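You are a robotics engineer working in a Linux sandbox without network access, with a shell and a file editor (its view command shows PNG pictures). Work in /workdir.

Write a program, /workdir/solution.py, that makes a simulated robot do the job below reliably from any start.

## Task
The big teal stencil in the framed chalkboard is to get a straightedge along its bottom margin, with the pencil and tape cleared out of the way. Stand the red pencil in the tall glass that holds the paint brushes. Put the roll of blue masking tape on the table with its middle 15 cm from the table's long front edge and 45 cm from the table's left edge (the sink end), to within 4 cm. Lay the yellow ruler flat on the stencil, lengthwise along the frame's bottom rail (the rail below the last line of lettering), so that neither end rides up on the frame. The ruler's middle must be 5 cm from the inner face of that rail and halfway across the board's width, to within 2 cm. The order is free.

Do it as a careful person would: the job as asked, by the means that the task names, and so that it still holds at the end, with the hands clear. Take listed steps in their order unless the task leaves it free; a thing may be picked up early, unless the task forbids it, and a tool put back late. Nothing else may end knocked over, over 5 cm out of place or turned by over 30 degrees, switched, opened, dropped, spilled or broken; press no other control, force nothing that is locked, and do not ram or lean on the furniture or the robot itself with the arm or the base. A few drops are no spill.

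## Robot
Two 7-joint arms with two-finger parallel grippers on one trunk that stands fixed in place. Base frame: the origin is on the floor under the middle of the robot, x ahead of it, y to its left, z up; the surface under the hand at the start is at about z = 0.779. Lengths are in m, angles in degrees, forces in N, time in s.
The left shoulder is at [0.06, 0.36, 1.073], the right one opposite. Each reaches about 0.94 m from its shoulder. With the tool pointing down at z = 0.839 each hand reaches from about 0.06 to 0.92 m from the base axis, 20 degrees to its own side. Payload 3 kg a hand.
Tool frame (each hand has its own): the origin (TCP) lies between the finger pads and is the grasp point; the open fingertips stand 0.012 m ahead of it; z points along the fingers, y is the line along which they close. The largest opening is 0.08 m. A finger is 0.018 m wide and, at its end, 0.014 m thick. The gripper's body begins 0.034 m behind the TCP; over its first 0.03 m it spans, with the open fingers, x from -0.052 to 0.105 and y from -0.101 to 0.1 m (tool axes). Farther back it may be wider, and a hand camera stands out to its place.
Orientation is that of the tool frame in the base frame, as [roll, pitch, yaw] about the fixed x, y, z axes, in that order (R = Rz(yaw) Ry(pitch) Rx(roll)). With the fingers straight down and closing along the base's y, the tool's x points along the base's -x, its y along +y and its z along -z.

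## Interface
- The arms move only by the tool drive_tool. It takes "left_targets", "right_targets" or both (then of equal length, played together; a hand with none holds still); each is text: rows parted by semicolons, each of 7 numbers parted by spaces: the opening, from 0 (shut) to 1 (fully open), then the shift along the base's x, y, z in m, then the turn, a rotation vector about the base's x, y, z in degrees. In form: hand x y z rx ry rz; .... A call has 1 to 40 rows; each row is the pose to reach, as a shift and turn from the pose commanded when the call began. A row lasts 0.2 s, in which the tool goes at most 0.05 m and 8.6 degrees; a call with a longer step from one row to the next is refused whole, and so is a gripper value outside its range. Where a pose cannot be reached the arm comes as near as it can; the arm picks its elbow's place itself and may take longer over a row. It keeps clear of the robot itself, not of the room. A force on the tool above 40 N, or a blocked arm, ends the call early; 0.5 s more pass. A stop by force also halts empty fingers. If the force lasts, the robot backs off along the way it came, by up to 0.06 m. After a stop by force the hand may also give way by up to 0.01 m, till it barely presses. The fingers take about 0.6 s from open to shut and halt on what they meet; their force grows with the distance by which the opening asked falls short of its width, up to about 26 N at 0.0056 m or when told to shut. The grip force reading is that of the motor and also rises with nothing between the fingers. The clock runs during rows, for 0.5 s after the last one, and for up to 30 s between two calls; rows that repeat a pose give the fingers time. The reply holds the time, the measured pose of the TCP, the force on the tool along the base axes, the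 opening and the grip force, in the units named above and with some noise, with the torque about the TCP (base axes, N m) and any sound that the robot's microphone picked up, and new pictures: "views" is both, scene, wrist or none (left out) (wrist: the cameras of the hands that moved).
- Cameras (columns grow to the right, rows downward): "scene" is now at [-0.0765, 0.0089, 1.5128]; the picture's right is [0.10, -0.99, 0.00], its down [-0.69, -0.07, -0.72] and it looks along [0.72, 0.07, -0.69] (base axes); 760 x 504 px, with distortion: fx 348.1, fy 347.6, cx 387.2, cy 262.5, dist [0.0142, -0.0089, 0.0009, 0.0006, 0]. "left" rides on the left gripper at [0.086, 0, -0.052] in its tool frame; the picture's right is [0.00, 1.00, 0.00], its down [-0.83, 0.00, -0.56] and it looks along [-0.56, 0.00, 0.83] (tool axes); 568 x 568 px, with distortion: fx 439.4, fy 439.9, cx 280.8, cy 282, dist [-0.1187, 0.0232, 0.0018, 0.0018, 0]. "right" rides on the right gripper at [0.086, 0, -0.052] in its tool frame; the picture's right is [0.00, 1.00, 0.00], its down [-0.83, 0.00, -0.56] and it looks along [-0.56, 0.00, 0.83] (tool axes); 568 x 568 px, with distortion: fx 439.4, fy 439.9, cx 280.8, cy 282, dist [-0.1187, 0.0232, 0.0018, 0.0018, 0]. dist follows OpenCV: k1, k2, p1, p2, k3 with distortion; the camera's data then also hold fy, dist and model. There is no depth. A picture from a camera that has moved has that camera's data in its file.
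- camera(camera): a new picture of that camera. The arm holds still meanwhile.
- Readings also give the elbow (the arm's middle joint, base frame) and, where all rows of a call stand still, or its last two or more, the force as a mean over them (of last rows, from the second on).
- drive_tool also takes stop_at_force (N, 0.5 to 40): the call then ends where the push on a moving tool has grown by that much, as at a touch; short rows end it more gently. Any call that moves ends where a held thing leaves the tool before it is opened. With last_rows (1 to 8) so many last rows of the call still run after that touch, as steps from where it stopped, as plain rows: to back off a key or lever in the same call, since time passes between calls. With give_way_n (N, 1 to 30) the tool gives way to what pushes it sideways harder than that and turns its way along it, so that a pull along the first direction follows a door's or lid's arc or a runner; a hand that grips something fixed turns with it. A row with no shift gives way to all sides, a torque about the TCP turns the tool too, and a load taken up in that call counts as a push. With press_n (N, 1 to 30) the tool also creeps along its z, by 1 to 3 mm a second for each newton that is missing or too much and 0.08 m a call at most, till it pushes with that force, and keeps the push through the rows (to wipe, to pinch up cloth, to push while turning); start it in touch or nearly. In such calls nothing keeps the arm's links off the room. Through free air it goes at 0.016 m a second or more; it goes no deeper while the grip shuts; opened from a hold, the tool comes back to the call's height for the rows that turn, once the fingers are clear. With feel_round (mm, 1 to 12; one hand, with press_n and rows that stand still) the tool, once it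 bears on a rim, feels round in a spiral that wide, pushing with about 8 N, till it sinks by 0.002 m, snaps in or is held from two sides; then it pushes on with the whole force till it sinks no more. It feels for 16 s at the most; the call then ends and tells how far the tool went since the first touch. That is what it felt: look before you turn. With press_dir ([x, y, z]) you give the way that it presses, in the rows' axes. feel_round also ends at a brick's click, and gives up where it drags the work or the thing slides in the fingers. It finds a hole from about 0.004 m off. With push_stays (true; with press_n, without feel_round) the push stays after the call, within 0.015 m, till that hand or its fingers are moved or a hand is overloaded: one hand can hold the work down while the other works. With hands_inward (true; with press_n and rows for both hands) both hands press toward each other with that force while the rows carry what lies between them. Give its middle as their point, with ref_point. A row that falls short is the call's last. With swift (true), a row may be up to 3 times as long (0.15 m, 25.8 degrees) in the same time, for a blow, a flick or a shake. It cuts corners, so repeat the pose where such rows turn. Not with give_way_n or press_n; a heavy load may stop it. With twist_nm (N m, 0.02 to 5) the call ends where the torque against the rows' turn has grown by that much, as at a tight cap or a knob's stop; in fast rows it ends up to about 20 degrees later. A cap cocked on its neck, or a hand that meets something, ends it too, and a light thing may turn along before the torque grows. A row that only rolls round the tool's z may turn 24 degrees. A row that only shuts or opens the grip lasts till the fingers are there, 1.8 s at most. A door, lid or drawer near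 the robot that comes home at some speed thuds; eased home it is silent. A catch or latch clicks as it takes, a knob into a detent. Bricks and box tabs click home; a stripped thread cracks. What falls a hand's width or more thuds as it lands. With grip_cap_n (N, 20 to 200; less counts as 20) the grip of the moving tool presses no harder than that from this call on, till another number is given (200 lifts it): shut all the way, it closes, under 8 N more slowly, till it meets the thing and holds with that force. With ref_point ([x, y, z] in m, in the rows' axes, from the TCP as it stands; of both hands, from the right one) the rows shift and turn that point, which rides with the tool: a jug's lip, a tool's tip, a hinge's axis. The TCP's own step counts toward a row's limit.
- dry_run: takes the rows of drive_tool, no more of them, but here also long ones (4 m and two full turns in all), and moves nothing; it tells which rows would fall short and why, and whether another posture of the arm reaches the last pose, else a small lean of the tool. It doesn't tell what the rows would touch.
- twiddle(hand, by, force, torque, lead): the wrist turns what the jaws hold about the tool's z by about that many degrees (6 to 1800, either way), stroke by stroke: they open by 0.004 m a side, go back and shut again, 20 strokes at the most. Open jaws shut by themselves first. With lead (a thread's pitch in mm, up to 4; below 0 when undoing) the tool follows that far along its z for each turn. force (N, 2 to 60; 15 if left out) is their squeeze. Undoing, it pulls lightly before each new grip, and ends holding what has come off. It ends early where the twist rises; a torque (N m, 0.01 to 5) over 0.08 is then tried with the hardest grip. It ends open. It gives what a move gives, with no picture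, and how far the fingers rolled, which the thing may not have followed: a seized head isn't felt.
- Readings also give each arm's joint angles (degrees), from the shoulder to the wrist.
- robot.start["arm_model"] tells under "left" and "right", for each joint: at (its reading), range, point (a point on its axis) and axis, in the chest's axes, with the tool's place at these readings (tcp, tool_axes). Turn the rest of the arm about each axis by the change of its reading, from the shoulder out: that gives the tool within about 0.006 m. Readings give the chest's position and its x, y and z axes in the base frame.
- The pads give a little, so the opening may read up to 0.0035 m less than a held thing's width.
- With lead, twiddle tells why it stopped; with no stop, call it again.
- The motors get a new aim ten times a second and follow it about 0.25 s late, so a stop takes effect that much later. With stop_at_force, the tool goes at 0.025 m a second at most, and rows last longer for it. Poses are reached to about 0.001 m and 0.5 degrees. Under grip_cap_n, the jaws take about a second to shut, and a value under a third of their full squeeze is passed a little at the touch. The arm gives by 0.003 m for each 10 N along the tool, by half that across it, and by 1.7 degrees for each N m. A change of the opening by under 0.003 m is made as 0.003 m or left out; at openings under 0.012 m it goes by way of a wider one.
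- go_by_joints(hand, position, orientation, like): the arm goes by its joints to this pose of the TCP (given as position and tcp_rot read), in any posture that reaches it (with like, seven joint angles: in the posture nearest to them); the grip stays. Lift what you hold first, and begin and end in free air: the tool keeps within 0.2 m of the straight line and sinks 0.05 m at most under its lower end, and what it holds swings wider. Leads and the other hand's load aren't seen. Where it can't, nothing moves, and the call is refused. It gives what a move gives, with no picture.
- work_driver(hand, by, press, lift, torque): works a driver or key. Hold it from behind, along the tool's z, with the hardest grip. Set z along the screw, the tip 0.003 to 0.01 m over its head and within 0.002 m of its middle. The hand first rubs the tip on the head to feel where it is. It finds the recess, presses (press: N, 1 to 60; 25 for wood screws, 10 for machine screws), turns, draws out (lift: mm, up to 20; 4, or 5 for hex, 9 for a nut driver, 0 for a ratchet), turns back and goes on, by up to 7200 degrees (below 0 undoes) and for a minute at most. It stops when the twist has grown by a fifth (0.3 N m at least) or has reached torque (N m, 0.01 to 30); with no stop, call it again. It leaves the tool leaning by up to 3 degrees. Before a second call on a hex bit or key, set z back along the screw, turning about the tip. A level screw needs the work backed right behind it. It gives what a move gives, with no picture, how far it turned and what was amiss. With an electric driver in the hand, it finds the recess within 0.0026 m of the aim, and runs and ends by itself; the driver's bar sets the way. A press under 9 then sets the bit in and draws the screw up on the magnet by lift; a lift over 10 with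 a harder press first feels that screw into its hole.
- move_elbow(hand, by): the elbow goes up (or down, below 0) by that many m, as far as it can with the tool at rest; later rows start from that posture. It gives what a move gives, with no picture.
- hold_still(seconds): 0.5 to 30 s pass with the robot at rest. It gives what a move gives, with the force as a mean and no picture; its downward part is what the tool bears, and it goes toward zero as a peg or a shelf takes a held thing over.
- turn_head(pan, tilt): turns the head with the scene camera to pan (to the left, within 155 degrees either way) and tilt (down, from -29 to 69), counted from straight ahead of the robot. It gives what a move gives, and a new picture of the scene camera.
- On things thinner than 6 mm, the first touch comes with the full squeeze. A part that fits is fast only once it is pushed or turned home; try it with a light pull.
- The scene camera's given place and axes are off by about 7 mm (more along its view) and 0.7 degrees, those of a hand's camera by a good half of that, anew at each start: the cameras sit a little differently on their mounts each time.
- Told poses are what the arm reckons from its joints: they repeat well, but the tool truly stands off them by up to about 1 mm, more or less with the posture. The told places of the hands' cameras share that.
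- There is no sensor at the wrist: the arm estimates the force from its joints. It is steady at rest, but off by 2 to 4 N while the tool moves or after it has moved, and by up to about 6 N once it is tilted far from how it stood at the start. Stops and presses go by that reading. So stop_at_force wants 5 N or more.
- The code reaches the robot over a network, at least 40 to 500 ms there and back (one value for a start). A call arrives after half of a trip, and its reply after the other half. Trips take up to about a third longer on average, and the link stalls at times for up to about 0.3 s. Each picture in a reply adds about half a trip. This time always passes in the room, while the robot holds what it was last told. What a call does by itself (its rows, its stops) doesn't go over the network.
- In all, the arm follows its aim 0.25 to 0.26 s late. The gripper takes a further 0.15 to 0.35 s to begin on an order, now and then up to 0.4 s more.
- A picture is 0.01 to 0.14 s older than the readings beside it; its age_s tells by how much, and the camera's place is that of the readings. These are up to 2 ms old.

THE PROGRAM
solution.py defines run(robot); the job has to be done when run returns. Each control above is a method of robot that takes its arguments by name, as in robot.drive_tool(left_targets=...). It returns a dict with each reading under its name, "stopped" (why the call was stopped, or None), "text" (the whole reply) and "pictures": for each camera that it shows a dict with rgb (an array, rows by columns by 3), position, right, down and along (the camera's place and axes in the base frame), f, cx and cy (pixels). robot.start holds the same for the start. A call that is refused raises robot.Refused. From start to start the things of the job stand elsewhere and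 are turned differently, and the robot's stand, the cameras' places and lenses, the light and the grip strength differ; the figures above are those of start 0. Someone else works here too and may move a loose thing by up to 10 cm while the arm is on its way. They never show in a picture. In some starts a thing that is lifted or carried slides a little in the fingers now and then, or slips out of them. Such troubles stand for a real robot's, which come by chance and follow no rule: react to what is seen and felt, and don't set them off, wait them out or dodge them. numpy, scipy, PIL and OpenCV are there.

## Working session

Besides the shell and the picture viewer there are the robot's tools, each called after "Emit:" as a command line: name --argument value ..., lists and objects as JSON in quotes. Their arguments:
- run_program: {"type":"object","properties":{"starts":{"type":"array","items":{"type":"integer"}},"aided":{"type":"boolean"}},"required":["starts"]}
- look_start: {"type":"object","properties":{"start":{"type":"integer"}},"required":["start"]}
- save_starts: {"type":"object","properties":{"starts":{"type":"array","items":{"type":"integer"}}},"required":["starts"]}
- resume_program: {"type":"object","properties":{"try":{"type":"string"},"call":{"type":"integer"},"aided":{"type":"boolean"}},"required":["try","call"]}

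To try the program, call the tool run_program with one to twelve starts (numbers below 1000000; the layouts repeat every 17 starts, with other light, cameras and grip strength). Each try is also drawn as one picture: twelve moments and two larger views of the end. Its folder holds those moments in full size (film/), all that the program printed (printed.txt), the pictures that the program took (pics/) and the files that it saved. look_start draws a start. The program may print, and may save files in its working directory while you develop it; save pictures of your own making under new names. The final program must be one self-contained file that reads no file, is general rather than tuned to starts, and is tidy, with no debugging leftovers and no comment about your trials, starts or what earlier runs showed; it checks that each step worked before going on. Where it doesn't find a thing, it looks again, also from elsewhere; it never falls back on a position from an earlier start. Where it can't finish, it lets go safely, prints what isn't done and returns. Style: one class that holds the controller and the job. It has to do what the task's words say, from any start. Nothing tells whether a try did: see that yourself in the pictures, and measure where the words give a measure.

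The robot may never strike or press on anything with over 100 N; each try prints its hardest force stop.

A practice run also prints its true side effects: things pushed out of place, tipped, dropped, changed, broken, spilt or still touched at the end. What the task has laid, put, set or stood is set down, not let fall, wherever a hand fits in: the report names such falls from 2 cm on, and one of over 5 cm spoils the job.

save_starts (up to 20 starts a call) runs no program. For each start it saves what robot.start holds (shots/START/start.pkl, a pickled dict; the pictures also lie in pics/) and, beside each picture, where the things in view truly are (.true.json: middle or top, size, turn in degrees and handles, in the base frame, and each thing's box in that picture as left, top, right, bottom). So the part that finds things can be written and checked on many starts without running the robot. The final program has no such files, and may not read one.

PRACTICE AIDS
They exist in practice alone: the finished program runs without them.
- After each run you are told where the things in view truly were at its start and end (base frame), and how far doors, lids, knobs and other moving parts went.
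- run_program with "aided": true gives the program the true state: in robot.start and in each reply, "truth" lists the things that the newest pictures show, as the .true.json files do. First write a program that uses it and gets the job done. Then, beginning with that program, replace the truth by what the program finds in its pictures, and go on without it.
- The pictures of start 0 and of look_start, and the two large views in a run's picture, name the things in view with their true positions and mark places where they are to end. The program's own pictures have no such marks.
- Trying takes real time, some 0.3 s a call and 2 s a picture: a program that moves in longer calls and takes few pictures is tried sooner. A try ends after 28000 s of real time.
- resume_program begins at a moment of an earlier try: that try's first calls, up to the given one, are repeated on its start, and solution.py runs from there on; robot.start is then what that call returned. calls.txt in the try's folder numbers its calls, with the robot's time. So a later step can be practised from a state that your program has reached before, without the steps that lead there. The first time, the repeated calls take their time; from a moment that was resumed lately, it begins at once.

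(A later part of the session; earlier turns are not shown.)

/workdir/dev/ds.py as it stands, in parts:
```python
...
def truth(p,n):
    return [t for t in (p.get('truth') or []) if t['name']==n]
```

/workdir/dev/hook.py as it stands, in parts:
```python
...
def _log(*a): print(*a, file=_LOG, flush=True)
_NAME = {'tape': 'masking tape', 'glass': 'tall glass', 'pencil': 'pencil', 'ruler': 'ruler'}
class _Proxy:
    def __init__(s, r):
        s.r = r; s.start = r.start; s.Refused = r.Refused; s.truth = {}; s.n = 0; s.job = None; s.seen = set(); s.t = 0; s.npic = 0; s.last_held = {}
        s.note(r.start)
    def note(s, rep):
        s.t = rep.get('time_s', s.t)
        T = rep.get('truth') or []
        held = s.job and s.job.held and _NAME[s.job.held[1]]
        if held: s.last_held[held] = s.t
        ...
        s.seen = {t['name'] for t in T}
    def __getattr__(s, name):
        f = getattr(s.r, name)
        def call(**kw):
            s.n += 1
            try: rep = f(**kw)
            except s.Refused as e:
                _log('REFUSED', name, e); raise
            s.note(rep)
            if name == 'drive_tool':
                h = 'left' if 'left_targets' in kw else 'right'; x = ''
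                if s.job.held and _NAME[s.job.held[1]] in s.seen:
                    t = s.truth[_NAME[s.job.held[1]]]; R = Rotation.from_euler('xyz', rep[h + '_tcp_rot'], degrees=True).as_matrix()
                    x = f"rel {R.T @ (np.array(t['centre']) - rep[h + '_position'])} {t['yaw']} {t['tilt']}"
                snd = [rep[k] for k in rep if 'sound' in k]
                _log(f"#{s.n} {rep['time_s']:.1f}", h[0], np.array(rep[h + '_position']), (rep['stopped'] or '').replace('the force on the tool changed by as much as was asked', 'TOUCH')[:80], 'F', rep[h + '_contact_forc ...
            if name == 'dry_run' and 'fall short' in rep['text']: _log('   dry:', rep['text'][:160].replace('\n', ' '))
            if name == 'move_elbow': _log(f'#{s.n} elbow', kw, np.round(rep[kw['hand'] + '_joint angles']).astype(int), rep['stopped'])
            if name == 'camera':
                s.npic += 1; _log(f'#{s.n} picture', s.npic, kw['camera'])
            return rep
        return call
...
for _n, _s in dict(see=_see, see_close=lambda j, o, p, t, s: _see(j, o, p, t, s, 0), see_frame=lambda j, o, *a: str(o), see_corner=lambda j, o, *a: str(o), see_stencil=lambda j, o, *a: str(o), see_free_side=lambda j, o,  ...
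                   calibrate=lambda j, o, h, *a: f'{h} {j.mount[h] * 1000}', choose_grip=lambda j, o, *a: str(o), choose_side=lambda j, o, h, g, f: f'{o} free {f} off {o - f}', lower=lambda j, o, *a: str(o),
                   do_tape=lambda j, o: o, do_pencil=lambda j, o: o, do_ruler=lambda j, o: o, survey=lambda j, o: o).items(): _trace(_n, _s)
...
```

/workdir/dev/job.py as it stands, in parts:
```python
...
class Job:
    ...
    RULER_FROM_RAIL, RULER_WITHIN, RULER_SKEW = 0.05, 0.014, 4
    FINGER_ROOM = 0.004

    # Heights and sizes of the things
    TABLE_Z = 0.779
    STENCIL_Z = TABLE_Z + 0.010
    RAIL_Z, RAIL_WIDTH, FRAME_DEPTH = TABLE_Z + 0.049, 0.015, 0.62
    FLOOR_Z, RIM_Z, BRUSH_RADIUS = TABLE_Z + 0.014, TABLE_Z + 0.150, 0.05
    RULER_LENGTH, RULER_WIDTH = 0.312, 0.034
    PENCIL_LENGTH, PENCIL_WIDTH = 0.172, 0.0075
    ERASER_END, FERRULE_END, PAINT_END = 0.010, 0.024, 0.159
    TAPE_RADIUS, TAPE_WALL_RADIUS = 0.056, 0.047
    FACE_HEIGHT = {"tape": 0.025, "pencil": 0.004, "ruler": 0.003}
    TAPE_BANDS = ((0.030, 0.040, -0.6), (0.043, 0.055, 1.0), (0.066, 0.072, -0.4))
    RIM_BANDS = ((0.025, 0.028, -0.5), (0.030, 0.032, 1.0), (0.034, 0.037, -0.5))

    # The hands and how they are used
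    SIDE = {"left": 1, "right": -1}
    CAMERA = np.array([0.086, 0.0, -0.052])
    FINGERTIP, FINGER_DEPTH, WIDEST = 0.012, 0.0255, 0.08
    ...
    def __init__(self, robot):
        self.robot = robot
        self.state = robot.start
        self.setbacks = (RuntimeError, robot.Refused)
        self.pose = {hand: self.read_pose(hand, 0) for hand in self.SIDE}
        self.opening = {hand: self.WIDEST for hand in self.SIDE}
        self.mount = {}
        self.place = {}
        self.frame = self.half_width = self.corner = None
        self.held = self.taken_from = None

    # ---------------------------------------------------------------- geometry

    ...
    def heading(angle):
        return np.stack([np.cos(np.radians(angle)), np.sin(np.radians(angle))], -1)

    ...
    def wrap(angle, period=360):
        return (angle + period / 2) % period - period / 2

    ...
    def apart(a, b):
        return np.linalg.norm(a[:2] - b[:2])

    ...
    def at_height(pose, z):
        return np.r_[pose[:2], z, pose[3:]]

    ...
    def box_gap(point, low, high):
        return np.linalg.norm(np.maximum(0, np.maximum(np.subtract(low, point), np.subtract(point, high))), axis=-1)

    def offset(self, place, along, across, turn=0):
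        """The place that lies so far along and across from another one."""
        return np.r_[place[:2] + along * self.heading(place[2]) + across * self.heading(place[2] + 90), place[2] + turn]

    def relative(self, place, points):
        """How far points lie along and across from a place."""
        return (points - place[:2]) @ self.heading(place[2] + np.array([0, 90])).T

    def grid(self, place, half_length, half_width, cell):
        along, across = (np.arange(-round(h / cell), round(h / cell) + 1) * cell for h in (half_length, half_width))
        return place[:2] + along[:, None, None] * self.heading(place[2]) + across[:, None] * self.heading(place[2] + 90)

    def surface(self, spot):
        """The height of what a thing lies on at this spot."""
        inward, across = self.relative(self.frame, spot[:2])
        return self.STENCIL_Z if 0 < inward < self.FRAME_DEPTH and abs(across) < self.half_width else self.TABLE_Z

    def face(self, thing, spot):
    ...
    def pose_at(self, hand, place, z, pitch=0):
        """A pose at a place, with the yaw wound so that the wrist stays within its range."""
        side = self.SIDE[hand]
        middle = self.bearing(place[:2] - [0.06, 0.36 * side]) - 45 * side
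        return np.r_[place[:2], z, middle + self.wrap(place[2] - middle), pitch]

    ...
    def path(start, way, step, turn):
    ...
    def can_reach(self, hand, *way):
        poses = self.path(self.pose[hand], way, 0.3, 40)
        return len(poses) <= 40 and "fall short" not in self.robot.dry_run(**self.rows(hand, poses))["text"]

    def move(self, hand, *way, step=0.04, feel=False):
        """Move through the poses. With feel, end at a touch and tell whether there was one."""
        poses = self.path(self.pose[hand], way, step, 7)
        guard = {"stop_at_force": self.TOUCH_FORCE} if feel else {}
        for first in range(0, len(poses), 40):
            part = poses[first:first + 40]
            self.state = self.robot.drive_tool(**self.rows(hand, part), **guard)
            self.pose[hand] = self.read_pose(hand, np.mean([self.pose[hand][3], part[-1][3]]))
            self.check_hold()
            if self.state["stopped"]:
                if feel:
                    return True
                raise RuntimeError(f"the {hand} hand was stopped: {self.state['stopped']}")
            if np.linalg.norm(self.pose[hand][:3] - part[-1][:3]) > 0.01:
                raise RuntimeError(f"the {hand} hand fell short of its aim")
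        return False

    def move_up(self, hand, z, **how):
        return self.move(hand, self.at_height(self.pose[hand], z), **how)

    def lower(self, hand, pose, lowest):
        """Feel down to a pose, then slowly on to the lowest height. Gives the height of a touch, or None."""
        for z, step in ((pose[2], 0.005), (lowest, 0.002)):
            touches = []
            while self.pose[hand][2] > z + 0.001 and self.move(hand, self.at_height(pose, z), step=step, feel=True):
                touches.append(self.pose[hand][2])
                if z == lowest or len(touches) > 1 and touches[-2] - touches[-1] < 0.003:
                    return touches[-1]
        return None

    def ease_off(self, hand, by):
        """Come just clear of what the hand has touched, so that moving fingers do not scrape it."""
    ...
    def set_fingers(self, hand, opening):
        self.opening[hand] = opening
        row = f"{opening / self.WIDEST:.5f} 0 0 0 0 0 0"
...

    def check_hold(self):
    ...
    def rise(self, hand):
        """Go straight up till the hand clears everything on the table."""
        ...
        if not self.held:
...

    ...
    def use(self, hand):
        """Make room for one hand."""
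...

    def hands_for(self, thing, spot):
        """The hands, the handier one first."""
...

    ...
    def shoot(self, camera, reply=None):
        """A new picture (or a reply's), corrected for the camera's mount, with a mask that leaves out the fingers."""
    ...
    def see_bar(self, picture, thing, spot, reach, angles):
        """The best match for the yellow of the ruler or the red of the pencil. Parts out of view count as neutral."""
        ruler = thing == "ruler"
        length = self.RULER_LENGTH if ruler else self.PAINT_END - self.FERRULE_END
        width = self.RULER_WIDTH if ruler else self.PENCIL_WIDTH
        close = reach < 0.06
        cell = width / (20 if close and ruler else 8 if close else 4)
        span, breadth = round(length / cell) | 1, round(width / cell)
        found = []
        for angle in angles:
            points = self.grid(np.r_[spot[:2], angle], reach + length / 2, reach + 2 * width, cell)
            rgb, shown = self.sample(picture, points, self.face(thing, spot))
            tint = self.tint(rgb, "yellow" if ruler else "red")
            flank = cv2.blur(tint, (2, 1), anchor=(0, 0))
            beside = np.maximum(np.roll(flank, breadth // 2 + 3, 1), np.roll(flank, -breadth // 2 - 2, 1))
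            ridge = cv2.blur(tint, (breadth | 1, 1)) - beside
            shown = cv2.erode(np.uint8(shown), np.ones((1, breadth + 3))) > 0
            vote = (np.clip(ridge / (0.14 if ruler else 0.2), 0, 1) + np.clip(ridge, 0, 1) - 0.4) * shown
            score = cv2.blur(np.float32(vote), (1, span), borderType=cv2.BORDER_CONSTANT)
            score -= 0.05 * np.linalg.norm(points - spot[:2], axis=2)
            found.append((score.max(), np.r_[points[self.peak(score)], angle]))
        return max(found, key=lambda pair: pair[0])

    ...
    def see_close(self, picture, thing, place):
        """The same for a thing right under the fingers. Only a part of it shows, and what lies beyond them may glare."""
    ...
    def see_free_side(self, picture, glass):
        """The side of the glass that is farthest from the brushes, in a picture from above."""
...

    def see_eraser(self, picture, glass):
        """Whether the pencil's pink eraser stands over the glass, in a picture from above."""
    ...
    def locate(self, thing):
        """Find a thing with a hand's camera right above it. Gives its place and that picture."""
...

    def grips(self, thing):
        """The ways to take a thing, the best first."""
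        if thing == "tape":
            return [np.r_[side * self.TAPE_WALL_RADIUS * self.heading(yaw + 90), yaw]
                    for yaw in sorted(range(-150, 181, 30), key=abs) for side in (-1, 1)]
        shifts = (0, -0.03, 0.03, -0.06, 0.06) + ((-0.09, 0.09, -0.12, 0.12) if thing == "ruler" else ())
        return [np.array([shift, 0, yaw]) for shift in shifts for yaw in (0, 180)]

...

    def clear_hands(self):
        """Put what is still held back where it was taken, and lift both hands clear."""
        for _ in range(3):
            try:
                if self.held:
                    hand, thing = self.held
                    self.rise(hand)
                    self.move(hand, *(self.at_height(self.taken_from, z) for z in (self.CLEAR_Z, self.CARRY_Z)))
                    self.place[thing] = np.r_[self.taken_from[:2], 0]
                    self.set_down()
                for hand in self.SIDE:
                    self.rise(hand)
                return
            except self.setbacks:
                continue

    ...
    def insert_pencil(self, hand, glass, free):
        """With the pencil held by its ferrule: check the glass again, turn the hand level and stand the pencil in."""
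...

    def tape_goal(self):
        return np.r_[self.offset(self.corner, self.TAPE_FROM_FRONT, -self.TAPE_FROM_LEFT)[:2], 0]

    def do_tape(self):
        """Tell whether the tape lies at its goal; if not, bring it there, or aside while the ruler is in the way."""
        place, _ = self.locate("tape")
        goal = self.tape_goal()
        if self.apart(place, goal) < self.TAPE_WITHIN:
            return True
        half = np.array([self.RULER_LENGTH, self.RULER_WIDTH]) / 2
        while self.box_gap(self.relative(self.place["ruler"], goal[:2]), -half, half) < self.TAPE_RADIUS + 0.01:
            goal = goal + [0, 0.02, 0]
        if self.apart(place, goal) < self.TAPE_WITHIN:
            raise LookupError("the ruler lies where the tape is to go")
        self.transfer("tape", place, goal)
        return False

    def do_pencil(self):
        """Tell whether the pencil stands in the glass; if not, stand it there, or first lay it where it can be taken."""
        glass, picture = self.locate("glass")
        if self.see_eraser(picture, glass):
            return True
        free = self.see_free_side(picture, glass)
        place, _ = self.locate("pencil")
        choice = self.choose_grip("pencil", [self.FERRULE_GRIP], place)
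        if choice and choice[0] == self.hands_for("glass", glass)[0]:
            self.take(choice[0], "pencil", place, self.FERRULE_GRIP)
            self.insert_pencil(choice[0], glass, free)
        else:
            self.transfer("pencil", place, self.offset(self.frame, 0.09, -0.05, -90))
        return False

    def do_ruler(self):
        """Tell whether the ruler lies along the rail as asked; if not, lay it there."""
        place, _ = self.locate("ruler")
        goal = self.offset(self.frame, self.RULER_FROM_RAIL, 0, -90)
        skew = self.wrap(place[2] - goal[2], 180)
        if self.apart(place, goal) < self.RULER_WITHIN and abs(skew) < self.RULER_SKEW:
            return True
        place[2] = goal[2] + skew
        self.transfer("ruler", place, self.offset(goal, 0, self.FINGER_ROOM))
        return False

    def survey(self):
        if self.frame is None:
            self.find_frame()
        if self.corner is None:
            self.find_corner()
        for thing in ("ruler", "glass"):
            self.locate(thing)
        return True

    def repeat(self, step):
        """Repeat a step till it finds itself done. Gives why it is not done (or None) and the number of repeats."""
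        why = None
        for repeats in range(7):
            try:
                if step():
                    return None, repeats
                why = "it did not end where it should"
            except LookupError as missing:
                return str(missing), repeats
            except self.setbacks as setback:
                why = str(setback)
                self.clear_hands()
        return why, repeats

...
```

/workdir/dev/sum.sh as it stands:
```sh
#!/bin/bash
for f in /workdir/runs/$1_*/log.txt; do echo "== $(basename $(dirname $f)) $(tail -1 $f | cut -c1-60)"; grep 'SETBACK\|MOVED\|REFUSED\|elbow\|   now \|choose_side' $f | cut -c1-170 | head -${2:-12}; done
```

View /workdir/runs/010_start15/film.png

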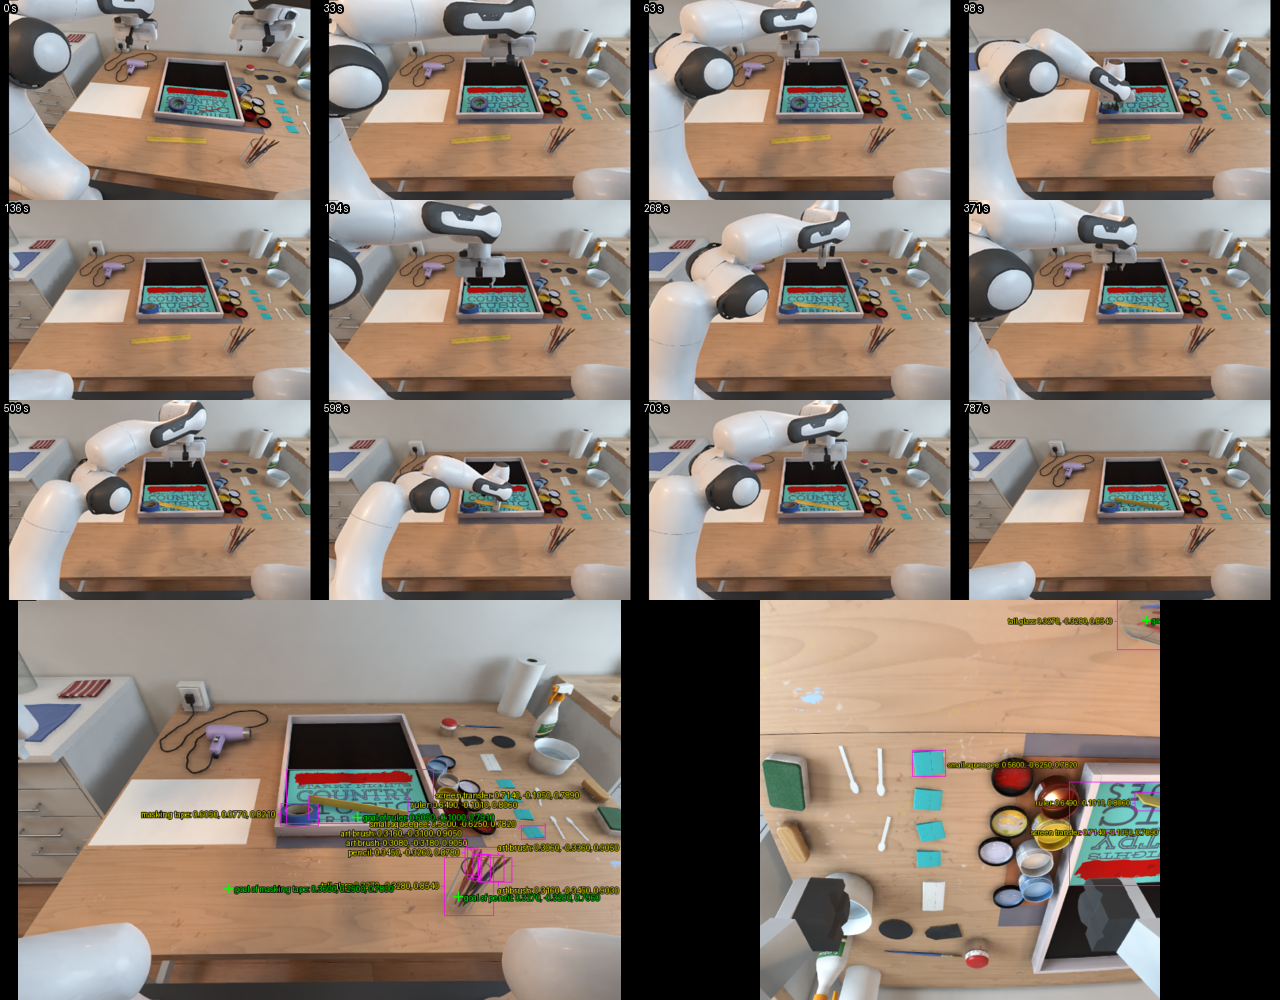

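```bash
cd /workdir/dev; cp job.py job_v2.py; python - <<'E'
s=open('job.py').read()
def rep(a,b):
    global s
    assert s.count(a)==1,(s.count(a),a)
    s=s.replace(a,b)
rep('''    def surface(self, spot):
        """The height of what a thing lies on at this spot."""
        inward, across = self.relative(self.frame, spot[:2])
        return self.STENCIL_Z if 0 < inward < self.FRAME_DEPTH and abs(across) < self.half_width else self.TABLE_Z
''','''    def inset(self, points):
        """How far points lie inside the frame's rails."""
        inward, across = np.moveaxis(self.relative(self.frame, points), -1, 0)
        return np.minimum(np.minimum(inward, self.FRAME_DEPTH - inward), self.half_width - np.abs(across))

    def rail_gap(self, points):
        """How far points lie from the nearest rail, on either side of it."""
        return np.abs(self.inset(points) + self.RAIL_WIDTH / 2) - self.RAIL_WIDTH / 2

    def gap(self, thing, place, points):
        """How far points lie from a thing at a place."""
        if thing == "tape":
            return np.linalg.norm(points - place[:2], axis=-1) - self.TAPE_RADIUS
        half = np.array(self.SIZE[thing]) / 2
        return self.box_gap(self.relative(place, points), -half, half)

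    def outline(self, thing, place):
        """Points that cover a thing at a place."""
        if thing == "tape":
            return place[:2] + self.TAPE_RADIUS * self.heading(np.arange(0, 360, 5))
        return self.grid(place, *np.array(self.SIZE[thing]) / 2, 0.002)

    def leans(self, thing, place):
        """Whether a thing lies so near a rail that it may be propped up on it."""
        return self.rail_gap(self.outline(thing, place)).min() < 0.01

    def surface(self, spot):
        """The height of what a thing lies on at this spot."""
        return self.STENCIL_Z if self.inset(spot[:2]) > 0 else self.TABLE_Z
''')
rep('''    RULER_LENGTH, RULER_WIDTH = 0.312, 0.034
    PENCIL_LENGTH, PENCIL_WIDTH = 0.172, 0.0075
    ERASER_END, FERRULE_END, PAINT_END = 0.010, 0.024, 0.159
''','''    ERASER_END, FERRULE_END, PAINT_END, PENCIL_LENGTH = 0.010, 0.024, 0.159, 0.172
    SIZE = {"ruler": (0.312, 0.034), "pencil": (PENCIL_LENGTH, 0.0075)}
''')
rep('''        length = self.RULER_LENGTH if ruler else self.PAINT_END - self.FERRULE_END
        width = self.RULER_WIDTH if ruler else self.PENCIL_WIDTH
''','''        length, width = self.SIZE[thing][0] if ruler else self.PAINT_END - self.FERRULE_END, self.SIZE[thing][1]
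''')
rep("        self.held = self.taken_from = None\n","        self.held = self.taken_from = None\n        self.laid = set()\n")
rep("((pose[2], 0.005), (lowest, 0.002))","((pose[2], 0.004), (lowest, 0.0012))")
rep('''    def move(self, hand, *way, step=0.04, feel=False):
        """Move through the poses. With feel, end at a touch and tell whether there was one."""
        poses = self.path(self.pose[hand], way, step, 7)
        guard = {"stop_at_force": self.TOUCH_FORCE} if feel else {}
''','''    def move(self, hand, *way, step=0.04, feel=False, press=False):
        """Move through the poses. With feel, end at a touch and tell whether there was one; with press, bear down."""
        poses = self.path(self.pose[hand], way, step, 7)
        guard = {"stop_at_force": self.TOUCH_FORCE} if feel else {"press_n": self.TOUCH_FORCE} if press else {}
''')
rep("if np.linalg.norm(self.pose[hand][:3] - part[-1][:3]) > 0.01:","if not press and np.linalg.norm(self.pose[hand][:3] - part[-1][:3]) > 0.01:")
a=s.index('    def grips(self, thing):'); b=s.index('    def clear_hands(self):')
s=s[:a]+'''    def grips(self, thing, place):
        """The ways to take a thing, the best first. One that leans is taken where it is lowest, a ring where it is upright."""
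        leans = self.leans(thing, place)
        if thing == "tape":
            grips = [np.r_[side * self.TAPE_WALL_RADIUS * self.heading(yaw + 90), yaw]
                     for yaw in sorted(range(-150, 181, 30), key=abs) for side in (-1, 1)]
            level = self.rail_gap(place[:2]) + 0.005
            return sorted(grips, key=lambda grip: leans and abs(self.rail_gap(self.offset(place, *grip)[:2]) - level) // 0.015)
        shifts = (0, -0.03, 0.03, -0.06, 0.06) + ((-0.09, 0.09, -0.12, 0.12) if thing == "ruler" else ())
        grips = [np.array([shift, 0, yaw]) for shift in shifts for yaw in (0, 180)]
        return sorted(grips, key=lambda grip: leans and -self.rail_gap(self.offset(place, *grip)[:2]))

    def glass_gap(self, thing, place, grip):
        """The room between the glass and a hand that points down, and between the glass and the thing it holds."""
        glass = self.place["glass"][:2]
        hand = self.box_gap(self.relative(self.offset(place, *grip), glass), (-0.115, -0.105), (0.07, 0.105))
        return hand - self.BRUSH_RADIUS, self.gap(thing, place, glass) - self.BRUSH_RADIUS

    def has_room(self, thing, place, grip):
        """Whether the open fingers fit between the rails and the tape there."""
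        fingers = self.grid(self.offset(place, *grip), 0.01, self.OPENING[thing] / 2 + self.FINGER_DEPTH, 0.001)
        clear_of_tape = thing == "tape" or self.gap("tape", self.place["tape"], fingers).min() > 0
        return clear_of_tape and self.rail_gap(fingers).min() > 0.001

    def choose_hand(self, thing, grips, *places):
        """The first hand and grip that keep clear of the glass at all the places and reach them; None if none do."""
        grips = [grip for grip in grips if all(self.glass_gap(thing, place, grip)[0] > 0.005 for place in places)]
        for hand, grip in itertools.product(self.hands_for(thing, places[0]), grips):
            self.use(hand)
            way = [self.pose_at(hand, self.offset(place, *grip), self.TABLE_Z + self.FINGERTIP) for place in places]
            if self.can_reach(hand, self.at_height(way[0], self.CLEAR_Z), *way):
                return hand, grip
        return None

    def approach(self, hand, spot, opening, height):
        """Come down from above to hover over a spot. Gives the pose at which the fingertips would touch there."""
        pose = self.pose_at(hand, spot, self.surface(spot) + self.FINGERTIP)
        self.opening[hand] = opening
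        for z in (self.CLEAR_Z, pose[2] + height):
            self.move(hand, self.at_height(pose, z))
        return pose

    def take(self, hand, thing, place, grip, lift_to=CARRY_Z):
        """Take a thing, if a close look shows it still where it was, and lift it."""
        leans = self.leans(thing, place)
        pose = self.approach(hand, self.offset(place, *grip), self.OPENING[thing], 0.09 if leans else 0.05)
        if not leans:
            sure, seen = self.see_close(self.shoot(hand), thing, place)
            if sure < 1 or self.apart(seen, place) > 0.008:
                raise RuntimeError(f"the {thing} has moved")
            pose[:2] += seen[:2] - place[:2]

        floor = pose[2]
        touch = self.lower(hand, self.at_height(pose, floor + 0.006), floor + (0.004 if thing == "tape" else -0.006))
        if touch is not None:
            if touch > floor + 0.012 and not leans:
                raise RuntimeError(f"something is in the way of the fingers at the {thing}")
            self.ease_off(hand, 0.0008)
        self.laid.discard(thing)
        self.set_fingers(hand, 0)
        self.held, self.taken_from = (hand, thing), self.pose[hand]
        try:
            self.check_hold()
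        except RuntimeError:
            self.ease_off(hand, 0.002)
            self.set_fingers(hand, self.OPENING[thing])
            raise
        self.move_up(hand, self.pose[hand][2] + lift_to - floor, step=0.025)

    def carry(self, hand, thing, place, goal, grip):
        """Carry a thing squarely across the bottom rail and clear of the corners, round the glass or else over it."""
        least = min(0.02, *self.glass_gap(thing, place, grip), *self.glass_gap(thing, goal, grip)) - 0.002
        inner = max(place, goal, key=lambda end: self.inset(end[:2]))
        lane = np.clip(inner[1], *(self.frame[1] + np.array([-1, 1]) * (self.half_width - 0.11)))
        z = self.pose[hand][2]
        routes = [[place, np.r_[place[0], y, goal[2]], np.r_[goal[0], y, goal[2]], goal]
                  for y in lane + np.array([0, 0.06, -0.06, 0.12, -0.12, 0.2, -0.2])]
        if (self.inset(place[:2]) > 0) == (self.inset(goal[:2]) > 0):
            routes.insert(0, [place, goal])
        for corners in routes:
            between = np.concatenate([np.linspace(a, b, 30) for a, b in zip(corners, corners[1:])])
            way = [self.pose_at(hand, self.offset(corner, *grip), z) for corner in corners[1:]]
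            if all(min(self.glass_gap(thing, at, grip)) > least for at in between) and self.can_reach(hand, *way):
                return self.move(hand, *way)
        self.rise(hand)
        self.move(hand, self.at_height(way[-1], self.CLEAR_Z))
        self.move_up(hand, z)

    def set_down(self):
        """Lower the held thing till it rests, let it go and rise."""
        hand, thing = self.held
        pose = self.pose[hand]
        floor = self.surface(pose) + self.FINGERTIP
        self.lower(hand, self.at_height(pose, floor + 0.008), floor - 0.006)
        self.ease_off(hand, 0.002)
        self.held = None
        self.set_fingers(hand, self.OPENING[thing])
        self.move_up(hand, self.CARRY_Z, step=0.025)

    def draw_clear(self, thing, place):
        """With the shut fingertips on a thing, draw it away from the rail that keeps the fingers from getting round it."""
        away = max(self.frame[2] + np.arange(0, 360, 90), key=lambda way: self.rail_gap(place[:2] + 0.07 * self.heading(way)))
        gap = self.rail_gap(place[:2] + 0.03 * self.heading(away)) - 0.03
        start, end = (place + np.r_[max(0, clear - gap) * self.heading(away), 0] for clear in (0.012, 0.075))
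        choice = self.choose_hand(thing, [np.array([0, 0, away - place[2] + turn]) for turn in (0, 180)], start, end)
        if not choice or gap > 0.06:
            raise RuntimeError(f"there is no way to take hold of the {thing}")
        hand, grip = choice
        pose = self.approach(hand, self.offset(start, *grip), 0, 0.07)
        self.laid.discard(thing)
        touch = self.lower(hand, self.at_height(pose, pose[2] + 0.009), pose[2] + 0.002)
        if touch is not None:
            self.move(hand, np.r_[end[:2], touch, pose[3:]], step=0.006, press=True)
        self.move_up(hand, self.CARRY_Z + 0.02, step=0.025)

    def transfer(self, thing, place, goal):
        """Bring a thing to a goal. It counts as laid only if it lay flat when taken and stayed in the fingers."""
        grips = [grip for grip in self.grips(thing, place) if all(self.has_room(thing, end, grip) for end in (place, goal))]
        choice = self.choose_hand(thing, grips, place, goal)
        if not choice:
            return self.draw_clear(thing, place)
        hand, grip = choice
        near = np.linalg.norm(self.outline(thing, place) - self.outline(thing, goal), axis=-1).max() < 0.06
        flat = not self.leans(thing, place)
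        self.take(hand, thing, place, grip, self.surface(place) + 0.03 if near and flat else self.CARRY_Z)
        self.carry(hand, thing, place, goal, grip)
        self.place[thing] = goal
        self.set_down()
        if flat:
            self.laid.add(thing)

'''+s[b:]
a=s.index('    def tape_goal(self):'); b=s.index('    def survey(self):')
s=s[:a]+'''    def do_tape(self):
        """Tell whether the tape has been laid at its goal; if not, bring it there, or aside while the ruler is in the way."""
        place, _ = self.locate("tape")
        goal = np.r_[self.offset(self.corner, self.TAPE_FROM_FRONT, -self.TAPE_FROM_LEFT)[:2], 0]
        if self.apart(place, goal) < self.TAPE_WITHIN and "tape" in self.laid:
            return True
        while self.gap("ruler", self.place["ruler"], goal[:2]) < self.TAPE_RADIUS + 0.01:
            goal = goal + [0, 0.02, 0]
        if self.apart(place, goal) < self.TAPE_WITHIN and "tape" in self.laid:
            raise LookupError("the ruler lies where the tape is to go")
        self.transfer("tape", place, goal)
        return False

    def do_pencil(self):
        """Tell whether the pencil stands in the glass; if not, stand it there, or first lay it where it can be taken."""
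        glass, picture = self.locate("glass")
        if self.see_eraser(picture, glass):
            self.place["pencil"] = glass
            return True
        free = self.see_free_side(picture, glass)
        place, _ = self.locate("pencil")
        handy = self.has_room("pencil", place, self.FERRULE_GRIP) and not self.leans("pencil", place)
        choice = handy and self.choose_hand("pencil", [self.FERRULE_GRIP], place)
        if choice and choice[0] == self.hands_for("glass", glass)[0]:
            self.take(choice[0], "pencil", place, self.FERRULE_GRIP)
            self.insert_pencil(choice[0], glass, free)
        else:
            self.transfer("pencil", place, self.offset(self.frame, 0.09, -0.05, -90))
        return False

    def do_ruler(self):
        """Tell whether the ruler has been laid along the rail as asked; if not, lay it there."""
        place, _ = self.locate("ruler")
        goal = self.offset(self.frame, self.RULER_FROM_RAIL, 0, -90)
        skew = self.wrap(place[2] - goal[2], 180)
        if self.apart(place, goal) < self.RULER_WITHIN and abs(skew) < self.RULER_SKEW and "ruler" in self.laid:
            return True
        for other in ("tape", "pencil"):
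            if self.inset(self.place[other][:2]) > 0 and self.gap(other, self.place[other], self.outline("ruler", goal)).min() < 0.005:
                raise LookupError(f"the {other} lies where the ruler is to go")
        place[2] = goal[2] + skew
        self.transfer("ruler", place, self.offset(goal, 0, self.FINGER_ROOM))
        return False

'''+s[b:]
rep("for repeats in range(7):","for repeats in range(12):")
open('job.py','w').write(s)
h=open('hook.py').read()
h=h.replace("choose_grip=lambda j, o, *a: str(o)","choose_hand=lambda j, o, *a: str(o), draw_clear=lambda j, o, t, p: t")
h=h.replace('''            s.n += 1
            try: rep = f(**kw)
''','''            s.n += 1
            try: rep = s.maybe_drop(f, kw) if name == 'drive_tool' else f(**kw)
''')
h=h.replace('''    def __getattr__(s, name):''','''    def maybe_drop(s, f, kw):
        "test of the recovery: let go of the thing as it passes the bottom rail"
        j = s.job
        if not j.held or not _DROPS.get(j.held[1]): return f(**kw)
        hand, thing = j.held; rows = [np.array(r.split(), float) for r in kw[hand + '_targets'].split(';')]
        c = np.array(s.truth[_NAME[thing]]['centre']); u = j.frame[0] - .0075 + s.rng.uniform(-1, 1) * _SPREAD[thing]
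        xs = np.array([c[0]] + [c[0] + r[1] for r in rows])
        if (xs[0] - u) * (xs[-1] - u) > 0 or abs(xs[-1] - xs[0]) < .05: return f(**kw)
        k = int(np.argmax((xs - u) * (xs[0] - u) <= 0)); _DROPS[thing] -= 1
        rows = [r.copy() for r in (rows + [rows[-1]] * 3)[:k + 2]]
        if s.rng.random() < .5:
            prev = rows[k - 2] if k > 1 else rows[0] * 0
            stop = prev + (rows[k - 1] - prev) * (u - xs[k - 1]) / (xs[k] - xs[k - 1]); stop[0] = 0
            rows = rows[:k - 1] + [stop.copy() for _ in range(4)]; k += 1
        for r in rows[k - 1:]: r[0] = j.OPENING[thing] / .08
        f(**{hand + '_targets': ';'.join(' '.join(f'{v:.5f}' for v in r) for r in rows)}); s.n += 2
        s.r.drive_tool(**{hand + '_targets': f'{j.OPENING[thing] / .08} 0 0 .04 0 0 0'})
        rep = s.r.drive_tool(**{hand + '_targets': '0 0 0 0 0 0 0;0 0 0 0 0 0 0'}); s.note(rep); t = s.truth[_NAME[thing]]
        _log('DROP', thing, f'at {u - j.frame[0]:.3f} -> inward {t["centre"][0] - j.frame[0]:.3f} across {t["centre"][1] - j.frame[1]:.3f} z', t['centre'][2], t['yaw'], t['tilt'], '#', s.n)
        return rep
    def __getattr__(s, name):''')
h=h.replace("        s.note(r.start)\n","        s.note(r.start); s.rng = np.random.default_rng(int(abs(r.start['pictures']['scene']['position'][0]) * 1e7) + _SEED)\n")
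h=h.replace("class _Proxy:","_DROPS = {}; _SEED = 0; _SPREAD = dict(tape=.05, pencil=.035, ruler=.04)\nclass _Proxy:")
open('hook.py','w').write(h)
E
cat > build.sh <<'E'
#!/bin/bash
# build.sh "dict(tape=1)" seed
cd /workdir; cat dev/job.py dev/hook.py | sed "s/^_DROPS = {}; _SEED = 0/_DROPS = ${1:-dict()}; _SEED = ${2:-0}/" > solution.py; python -c "import solution" && rm -f log.txt && echo built
E
chmod +x build.sh; sed -i "s/grep 'SETBACK/grep 'DROP\\\\|draw_clear\\\\|SETBACK/; s/\\\\|   now //; s/\\\\|choose_side//; s/\\\\|elbow//" sum.sh; cat sum.sh; ./build.sh "dict(tape=1,ruler=1)" 1; python -m pyflakes job.py 2>&1 | head
```

```text
#!/bin/bash
for f in /workdir/runs/$1_*/log.txt; do echo "== $(basename $(dirname $f)) $(tail -1 $f | cut -c1-60)"; grep 'DROP\|draw_clear\|SETBACK\|MOVED\|REFUSED' $f | cut -c1-170 | head -${2:-12}; done
built
python3.13: No module named pyflakes
```

Emit:
run_program --starts '[0,2,4,6,8,10,12,14]' --aided true

```text
start 0: the program ran to its end; ended at 245 s after 380 calls; force stops 0; side effects: none; picture: runs/011_start0/film.png
truly, at the start (base frame, m): pencil middle [0.731, -0.12, 0.792], turned -70.0 degrees; tall glass middle [0.413, -0.467, 0.854], turned -14.0 degrees; masking tape middle [0.75, 0.07, 0.801], turned -90.0 degrees; wooden table leaf top [0.46, -0.08, 0.779], turned -90.0 degrees; ruler middle [0.435, -0.083, 0.78], turned -85.0 degrees; screen transfer middle [0.803, -0.05, 0.789], its own corners [[0.656, 0.179, 0.789], [0.656, -0.278, 0.789], [0.95, -0.278, 0.789], [0.95, 0.179, 0.789]], 99% lying open; art brush middle [0.43, -0.454, 0.905], turned 36.0 degrees; art brush middle [0.415, -0.445, 0.905], turned 84.0 degrees; art brush middle [0.434, -0.466, 0.905], turned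 4.0 degrees; art brush middle [0.403, -0.45, 0.903], turned 81.0 degrees
truly, at the end (base frame, m): pencil middle [0.731, -0.12, 0.792], turned -70.0 degrees; tall glass middle [0.413, -0.467, 0.854], turned -14.0 degrees; masking tape middle [0.454, 0.299, 0.791], turned -78.0 degrees; wooden table leaf top [0.46, -0.08, 0.779], turned -90.0 degrees; ruler middle [0.435, -0.083, 0.78], turned -85.0 degrees; screen transfer middle [0.803, -0.05, 0.789], its own corners [[0.656, 0.179, 0.789], [0.656, -0.278, 0.789], [0.95, -0.279, 0.789], [0.95, 0.178, 0.789]], 99% lying open; red paste jar middle [0.714, -0.353, 0.802], turned 5.0 degrees; yellow paste jar middle [0.788, -0.348, 0.802], turned 5.0 degrees; art brush middle [0.43, -0.454, 0.905], turned 36.0 degrees; art brush middle [0.415, -0.445, 0.905], turned 84.0 degrees; red paste lid middle [0.683, -0.431, 0.788], turned -90.0 degrees; white paste jar middle [0.861, -0.37, 0.802], turned 5.0 degrees; art brush middle [0.403, -0.45, 0.903], turned 81.0 degrees; yellow paste lid middle [0.781, -0.427, 0.788], turned -90.0 degrees; hardboard panel middle [0.844, -0.114, 0.781], turned -90.0 degrees
Not done: the tape is not in its place, as the right hand fell short of its aim.
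Not done: the pencil does not stand in the glass, as the right hand fell short of its aim.
Not done: the ruler does not lie along the rail, as the right hand fell short of its aim.

start 2: the program ran to its end; ended at 801 s after 520 calls; force stops 0; side effects: none; picture: runs/011_start2/film.png
truly, at the start (base frame, m): pencil middle [0.631, -0.12, 0.792], turned -70.0 degrees; tall glass middle [0.462, -0.461, 0.854], turned -70.0 degrees; masking tape middle [0.65, 0.07, 0.801], turned -90.0 degrees; wooden table leaf top [0.36, -0.08, 0.779], turned -90.0 degrees; ruler middle [0.246, -0.011, 0.78], turned -85.0 degrees; screen transfer middle [0.703, -0.05, 0.789], its own corners [[0.556, 0.178, 0.789], [0.556, -0.279, 0.789], [0.85, -0.279, 0.789], [0.85, 0.178, 0.789]], 99% lying open; art brush middle [0.471, -0.443, 0.903], turned 25.0 degrees; art brush middle [0.481, -0.451, 0.905], turned 28.0 degrees; art brush middle [0.482, -0.468, 0.905], turned -20.0 degrees; art brush middle [0.475, -0.478, 0.905], turned -51.0 degrees
truly, at the end (base frame, m): pencil middle [0.443, -0.466, 0.879], turned 42.0 degrees; tall glass middle [0.462, -0.461, 0.854], turned -70.0 degrees; masking tape middle [0.368, 0.298, 0.791], turned -64.0 degrees; wooden table leaf top [0.36, -0.08, 0.779], turned -90.0 degrees; ruler middle [0.61, -0.051, 0.79], turned -90.0 degrees; screen transfer middle [0.703, -0.05, 0.789], its own corners [[0.556, 0.178, 0.789], [0.556, -0.279, 0.789], [0.85, -0.279, 0.789], [0.85, 0.178, 0.789]], 99% lying open; art brush middle [0.475, -0.478, 0.905], turned -51.0 degrees; art brush middle [0.482, -0.468, 0.905], turned -20.0 degrees; art brush middle [0.481, -0.451, 0.905], turned 28.0 degrees; art brush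 middle [0.471, -0.443, 0.903], turned 25.0 degrees; small squeegee middle [0.56, -0.575, 0.782], turned 94.0 degrees

start 4: the program ran to its end; ended at 1698 s after 1042 calls; force stops 2, the hardest at 40 N; side effects: ruler was dropped, not set down; ruler was let fall 7 cm into its place; picture: runs/011_start4/film.png
truly, at the start (base frame, m): pencil middle [0.681, -0.17, 0.792], turned -70.0 degrees; tall glass middle [0.436, -0.375, 0.854], turned -34.0 degrees; masking tape middle [0.7, 0.02, 0.801], turned -90.0 degrees; wooden table leaf top [0.41, -0.13, 0.779], turned -90.0 degrees; ruler middle [0.331, -0.079, 0.78], turned -85.0 degrees; screen transfer middle [0.753, -0.1, 0.789], its own corners [[0.606, 0.129, 0.789], [0.606, -0.328, 0.789], [0.9, -0.328, 0.789], [0.9, 0.129, 0.789]], 99% lying open; art brush middle [0.446, -0.355, 0.905], turned 64.0 degrees; art brush middle [0.457, -0.369, 0.905], turned 16.0 degrees; art brush middle [0.433, -0.355, 0.903], turned 61.0 degrees; art brush middle [0.456, -0.381, 0.905], turned -16.0 degrees
truly, at the end (base frame, m): pencil middle [0.443, -0.367, 0.876], turned -140.0 degrees; tall glass middle [0.436, -0.375, 0.854], turned -34.0 degrees; masking tape middle [0.41, 0.247, 0.791], turned -105.0 degrees; wooden table leaf top [0.41, -0.13, 0.779], turned -90.0 degrees; ruler middle [0.659, -0.101, 0.79], turned -90.0 degrees; screen transfer middle [0.753, -0.1, 0.789], its own corners [[0.606, 0.129, 0.789], [0.606, -0.328, 0.789], [0.9, -0.329, 0.789], [0.9, 0.128, 0.789]], 99% lying open; art brush middle [0.456, -0.381, 0.905], turned -16.0 degrees; art brush middle [0.457, -0.369, 0.905], turned 17.0 degrees; art brush middle [0.445, -0.354, 0.905], turned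 72.0 degrees; art brush middle [0.433, -0.355, 0.903], turned 61.0 degrees
Not done: the pencil does not stand in the glass, as it did not end where it should.

start 6: the program ran to its end; ended at 292 s after 223 calls; force stops 0; side effects: none; picture: runs/011_start6/film.png
truly, at the start (base frame, m): pencil middle [0.681, -0.12, 0.792], turned -70.0 degrees; tall glass middle [0.44, -0.402, 0.854], turned -165.0 degrees; masking tape middle [0.7, 0.07, 0.801], turned -90.0 degrees; wooden table leaf top [0.41, -0.08, 0.779], turned -90.0 degrees; ruler middle [0.425, 0.0, 0.78], turned -85.0 degrees; screen transfer middle [0.753, -0.05, 0.789], its own corners [[0.606, 0.178, 0.789], [0.606, -0.279, 0.789], [0.9, -0.279, 0.789], [0.9, 0.178, 0.789]], 99% lying open; art brush middle [0.457, -0.413, 0.903], turned -71.0 degrees; art brush middle [0.448, -0.422, 0.905], turned -68.0 degrees; art brush middle [0.431, -0.422, 0.905], turned -116.0 degrees; art brush middle [0.422, -0.413, 0.905], turned -147.0 degrees; red paste jar middle [0.664, -0.353, 0.802], turned 5.0 degrees; yellow paste jar middle [0.738, -0.348, 0.802], turned 5.0 degrees
truly, at the end (base frame, m): pencil middle [0.439, -0.382, 0.879], turned -80.0 degrees; tall glass middle [0.44, -0.402, 0.854], turned -165.0 degrees; masking tape middle [0.411, 0.301, 0.791], turned -123.0 degrees; wooden table leaf top [0.41, -0.08, 0.779], turned -90.0 degrees; ruler middle [0.66, -0.05, 0.79], turned -90.0 degrees; screen transfer middle [0.753, -0.05, 0.789], its own corners [[0.606, 0.178, 0.789], [0.606, -0.279, 0.789], [0.9, -0.279, 0.789], [0.9, 0.178, 0.789]], 99% lying open; art brush middle [0.431, -0.422, 0.905], turned -116.0 degrees; art brush middle [0.448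, -0.422, 0.905], turned -68.0 degrees; art brush middle [0.422, -0.413, 0.905], turned -147.0 degrees; art brush middle [0.457, -0.413, 0.903], turned -71.0 degrees

start 8: the program ran to its end; ended at 327 s after 227 calls; force stops 0; side effects: none; picture: runs/011_start8/film.png
truly, at the start (base frame, m): pencil middle [0.631, -0.12, 0.792], turned -70.0 degrees; tall glass middle [0.379, -0.371, 0.854], turned -121.0 degrees; masking tape middle [0.65, 0.07, 0.801], turned -90.0 degrees; wooden table leaf top [0.36, -0.08, 0.779], turned -90.0 degrees; ruler middle [0.306, 0.054, 0.78], turned -85.0 degrees; screen transfer middle [0.703, -0.05, 0.789], its own corners [[0.556, 0.178, 0.789], [0.556, -0.279, 0.789], [0.85, -0.279, 0.789], [0.85, 0.178, 0.789]], 99% lying open; art brush middle [0.398, -0.367, 0.903], turned -26.0 degrees; art brush middle [0.399, -0.38, 0.905], turned -23.0 degrees; art brush middle [0.386, -0.391, 0.905], turned -71.0 degrees; art brush middle [0.374, -0.392, 0.905], turned -102.0 degrees; red paste jar middle [0.614, -0.353, 0.802], turned 5.0 degrees
truly, at the end (base frame, m): pencil middle [0.368, -0.355, 0.879], turned -69.0 degrees; tall glass middle [0.379, -0.371, 0.854], turned -121.0 degrees; masking tape middle [0.368, 0.3, 0.791], turned -96.0 degrees; wooden table leaf top [0.36, -0.08, 0.779], turned -90.0 degrees; ruler middle [0.612, -0.05, 0.79], turned -90.0 degrees; screen transfer middle [0.703, -0.05, 0.789], its own corners [[0.556, 0.178, 0.789], [0.556, -0.279, 0.789], [0.85, -0.279, 0.789], [0.85, 0.178, 0.789]], 99% lying open; art brush middle [0.386, -0.391, 0.905], turned -71.0 degrees; art brush middle [0.374, -0.392, 0.905], turned -102.0 degrees; art brush middle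 [0.399, -0.38, 0.905], turned -23.0 degrees; art brush middle [0.398, -0.367, 0.903], turned -26.0 degrees; small squeegee middle [0.56, -0.575, 0.782], turned 94.0 degrees

start 10: the program ran to its end; ended at 342 s after 244 calls; force stops 0; side effects: ruler was let fall 5 cm into its place; picture: runs/011_start10/film.png
truly, at the start (base frame, m): pencil middle [0.731, -0.17, 0.792], turned -70.0 degrees; tall glass middle [0.368, -0.315, 0.854], turned -81.0 degrees; masking tape middle [0.75, 0.02, 0.801], turned -90.0 degrees; wooden table leaf top [0.46, -0.13, 0.779], turned -90.0 degrees; ruler middle [0.525, -0.061, 0.78], turned -85.0 degrees; screen transfer middle [0.803, -0.1, 0.789], its own corners [[0.656, 0.128, 0.789], [0.656, -0.329, 0.789], [0.95, -0.329, 0.789], [0.95, 0.128, 0.789]], 99% lying open; art brush middle [0.389, -0.309, 0.905], turned 16.0 degrees; art brush middle [0.38, -0.299, 0.903], turned 13.0 degrees; art brush middle [0.386, -0.326, 0.905], turned -32.0 degrees; art brush middle [0.377, -0.334, 0.905], turned -63.0 degrees
truly, at the end (base frame, m): pencil middle [0.355, -0.302, 0.878], turned -75.0 degrees; tall glass middle [0.368, -0.315, 0.854], turned -81.0 degrees; masking tape middle [0.464, 0.246, 0.791], turned -91.0 degrees; wooden table leaf top [0.46, -0.13, 0.779], turned -90.0 degrees; ruler middle [0.709, -0.102, 0.79], turned -90.0 degrees; screen transfer middle [0.803, -0.1, 0.789], its own corners [[0.656, 0.128, 0.789], [0.656, -0.329, 0.789], [0.95, -0.329, 0.789], [0.95, 0.128, 0.789]], 99% lying open; art brush middle [0.377, -0.334, 0.905], turned -64.0 degrees; art brush middle [0.386, -0.326, 0.905], turned -32.0 degrees; art brush middle [0.389, -0.309, 0.905],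 turned 16.0 degrees; art brush middle [0.38, -0.3, 0.903], turned 13.0 degrees

start 12: the program ran to its end; ended at 687 s after 538 calls; force stops 0; side effects: ruler was dropped, not set down; ruler was let fall 5 cm into its place; picture: runs/011_start12/film.png
truly, at the start (base frame, m): pencil middle [0.681, -0.12, 0.792], turned -70.0 degrees; tall glass middle [0.448, -0.348, 0.854], turned 21.0 degrees; masking tape middle [0.7, 0.07, 0.801], turned -90.0 degrees; wooden table leaf top [0.41, -0.08, 0.779], turned -90.0 degrees; ruler middle [0.299, -0.146, 0.78], turned -85.0 degrees; screen transfer middle [0.753, -0.05, 0.789], its own corners [[0.606, 0.178, 0.789], [0.606, -0.279, 0.789], [0.9, -0.279, 0.789], [0.9, 0.178, 0.789]], 99% lying open; art brush middle [0.464, -0.335, 0.905], turned 39.0 degrees; art brush middle [0.455, -0.328, 0.905], turned 70.0 degrees; art brush middle [0.437, -0.329, 0.905], turned 118.0 degrees; art brush middle [0.43, -0.339, 0.903], turned 115.0 degrees; red paste jar middle [0.664, -0.353, 0.802], turned 5.0 degrees; yellow paste jar middle [0.738, -0.348, 0.802], turned 5.0 degrees; red paste lid middle [0.633, -0.431, 0.788], turned -90.0 degrees
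truly, at the end (base frame, m): pencil middle [0.454, -0.367, 0.879], turned 121.0 degrees; tall glass middle [0.448, -0.348, 0.854], turned 21.0 degrees; masking tape middle [0.406, 0.298, 0.791], turned -123.0 degrees; wooden table leaf top [0.41, -0.08, 0.779], turned -90.0 degrees; ruler middle [0.661, -0.051, 0.79], turned -90.0 degrees; screen transfer middle [0.753, -0.05, 0.789], its own corners [[0.606, 0.178, 0.789], [0.606, -0.279, 0.789], [0.9, -0.279, 0.789], [0.9, 0.178, 0.789]], 99% lying open; art brush middle [0.43, -0.339, 0.903], turned 115.0 degrees; art brush middle [0.437, -0.329, 0.905], turned 118.0 degrees; art brush middle [0.464, -0.335, 0.905], turned 39.0 degrees; art brush middle [0.455, -0.328, 0.905], turned 70.0 degrees

start 14: the program ran to its end; ended at 753 s after 581 calls; force stops 2, the hardest at 50 N; side effects: ruler was dropped, not set down; ruler was let fall 7 cm into its place; picture: runs/011_start14/film.png
truly, at the start (base frame, m): pencil middle [0.681, -0.12, 0.792], turned -70.0 degrees; tall glass middle [0.429, -0.362, 0.854], turned -11.0 degrees; masking tape middle [0.7, 0.07, 0.801], turned -90.0 degrees; wooden table leaf top [0.41, -0.08, 0.779], turned -90.0 degrees; ruler middle [0.482, 0.06, 0.78], turned -85.0 degrees; screen transfer middle [0.753, -0.05, 0.789], its own corners [[0.606, 0.178, 0.789], [0.606, -0.279, 0.789], [0.9, -0.279, 0.789], [0.9, 0.178, 0.789]], 99% lying open; art brush middle [0.446, -0.348, 0.905], turned 39.0 degrees; art brush middle [0.43, -0.34, 0.905], turned 87.0 degrees; art brush middle [0.45, -0.36, 0.905], turned 7.0 degrees; art brush middle [0.418, -0.345, 0.903], turned 83.0 degrees; red paste jar middle [0.664, -0.353, 0.802], turned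 5.0 degrees; yellow paste jar middle [0.738, -0.348, 0.802], turned 5.0 degrees; red paste lid middle [0.633, -0.431, 0.788], turned -90.0 degrees
truly, at the end (base frame, m): pencil middle [0.423, -0.38, 0.879], turned 81.0 degrees; tall glass middle [0.429, -0.362, 0.854], turned -11.0 degrees; masking tape middle [0.41, 0.301, 0.791], turned -87.0 degrees; wooden table leaf top [0.41, -0.08, 0.779], turned -90.0 degrees; ruler middle [0.659, -0.053, 0.79], turned -90.0 degrees; screen transfer middle [0.753, -0.05, 0.789], its own corners [[0.606, 0.178, 0.789], [0.606, -0.279, 0.789], [0.9, -0.279, 0.789], [0.9, 0.178, 0.789]], 99% lying open; art brush middle [0.45, -0.36, 0.905], turned 7.0 degrees; art brush middle [0.446, -0.348, 0.905], turned 39.0 degrees; art brush middle [0.418, -0.345, 0.903], turned 83.0 degrees; art brush middle [0.43, -0.34, 0.905], turned 87.0 degrees
```

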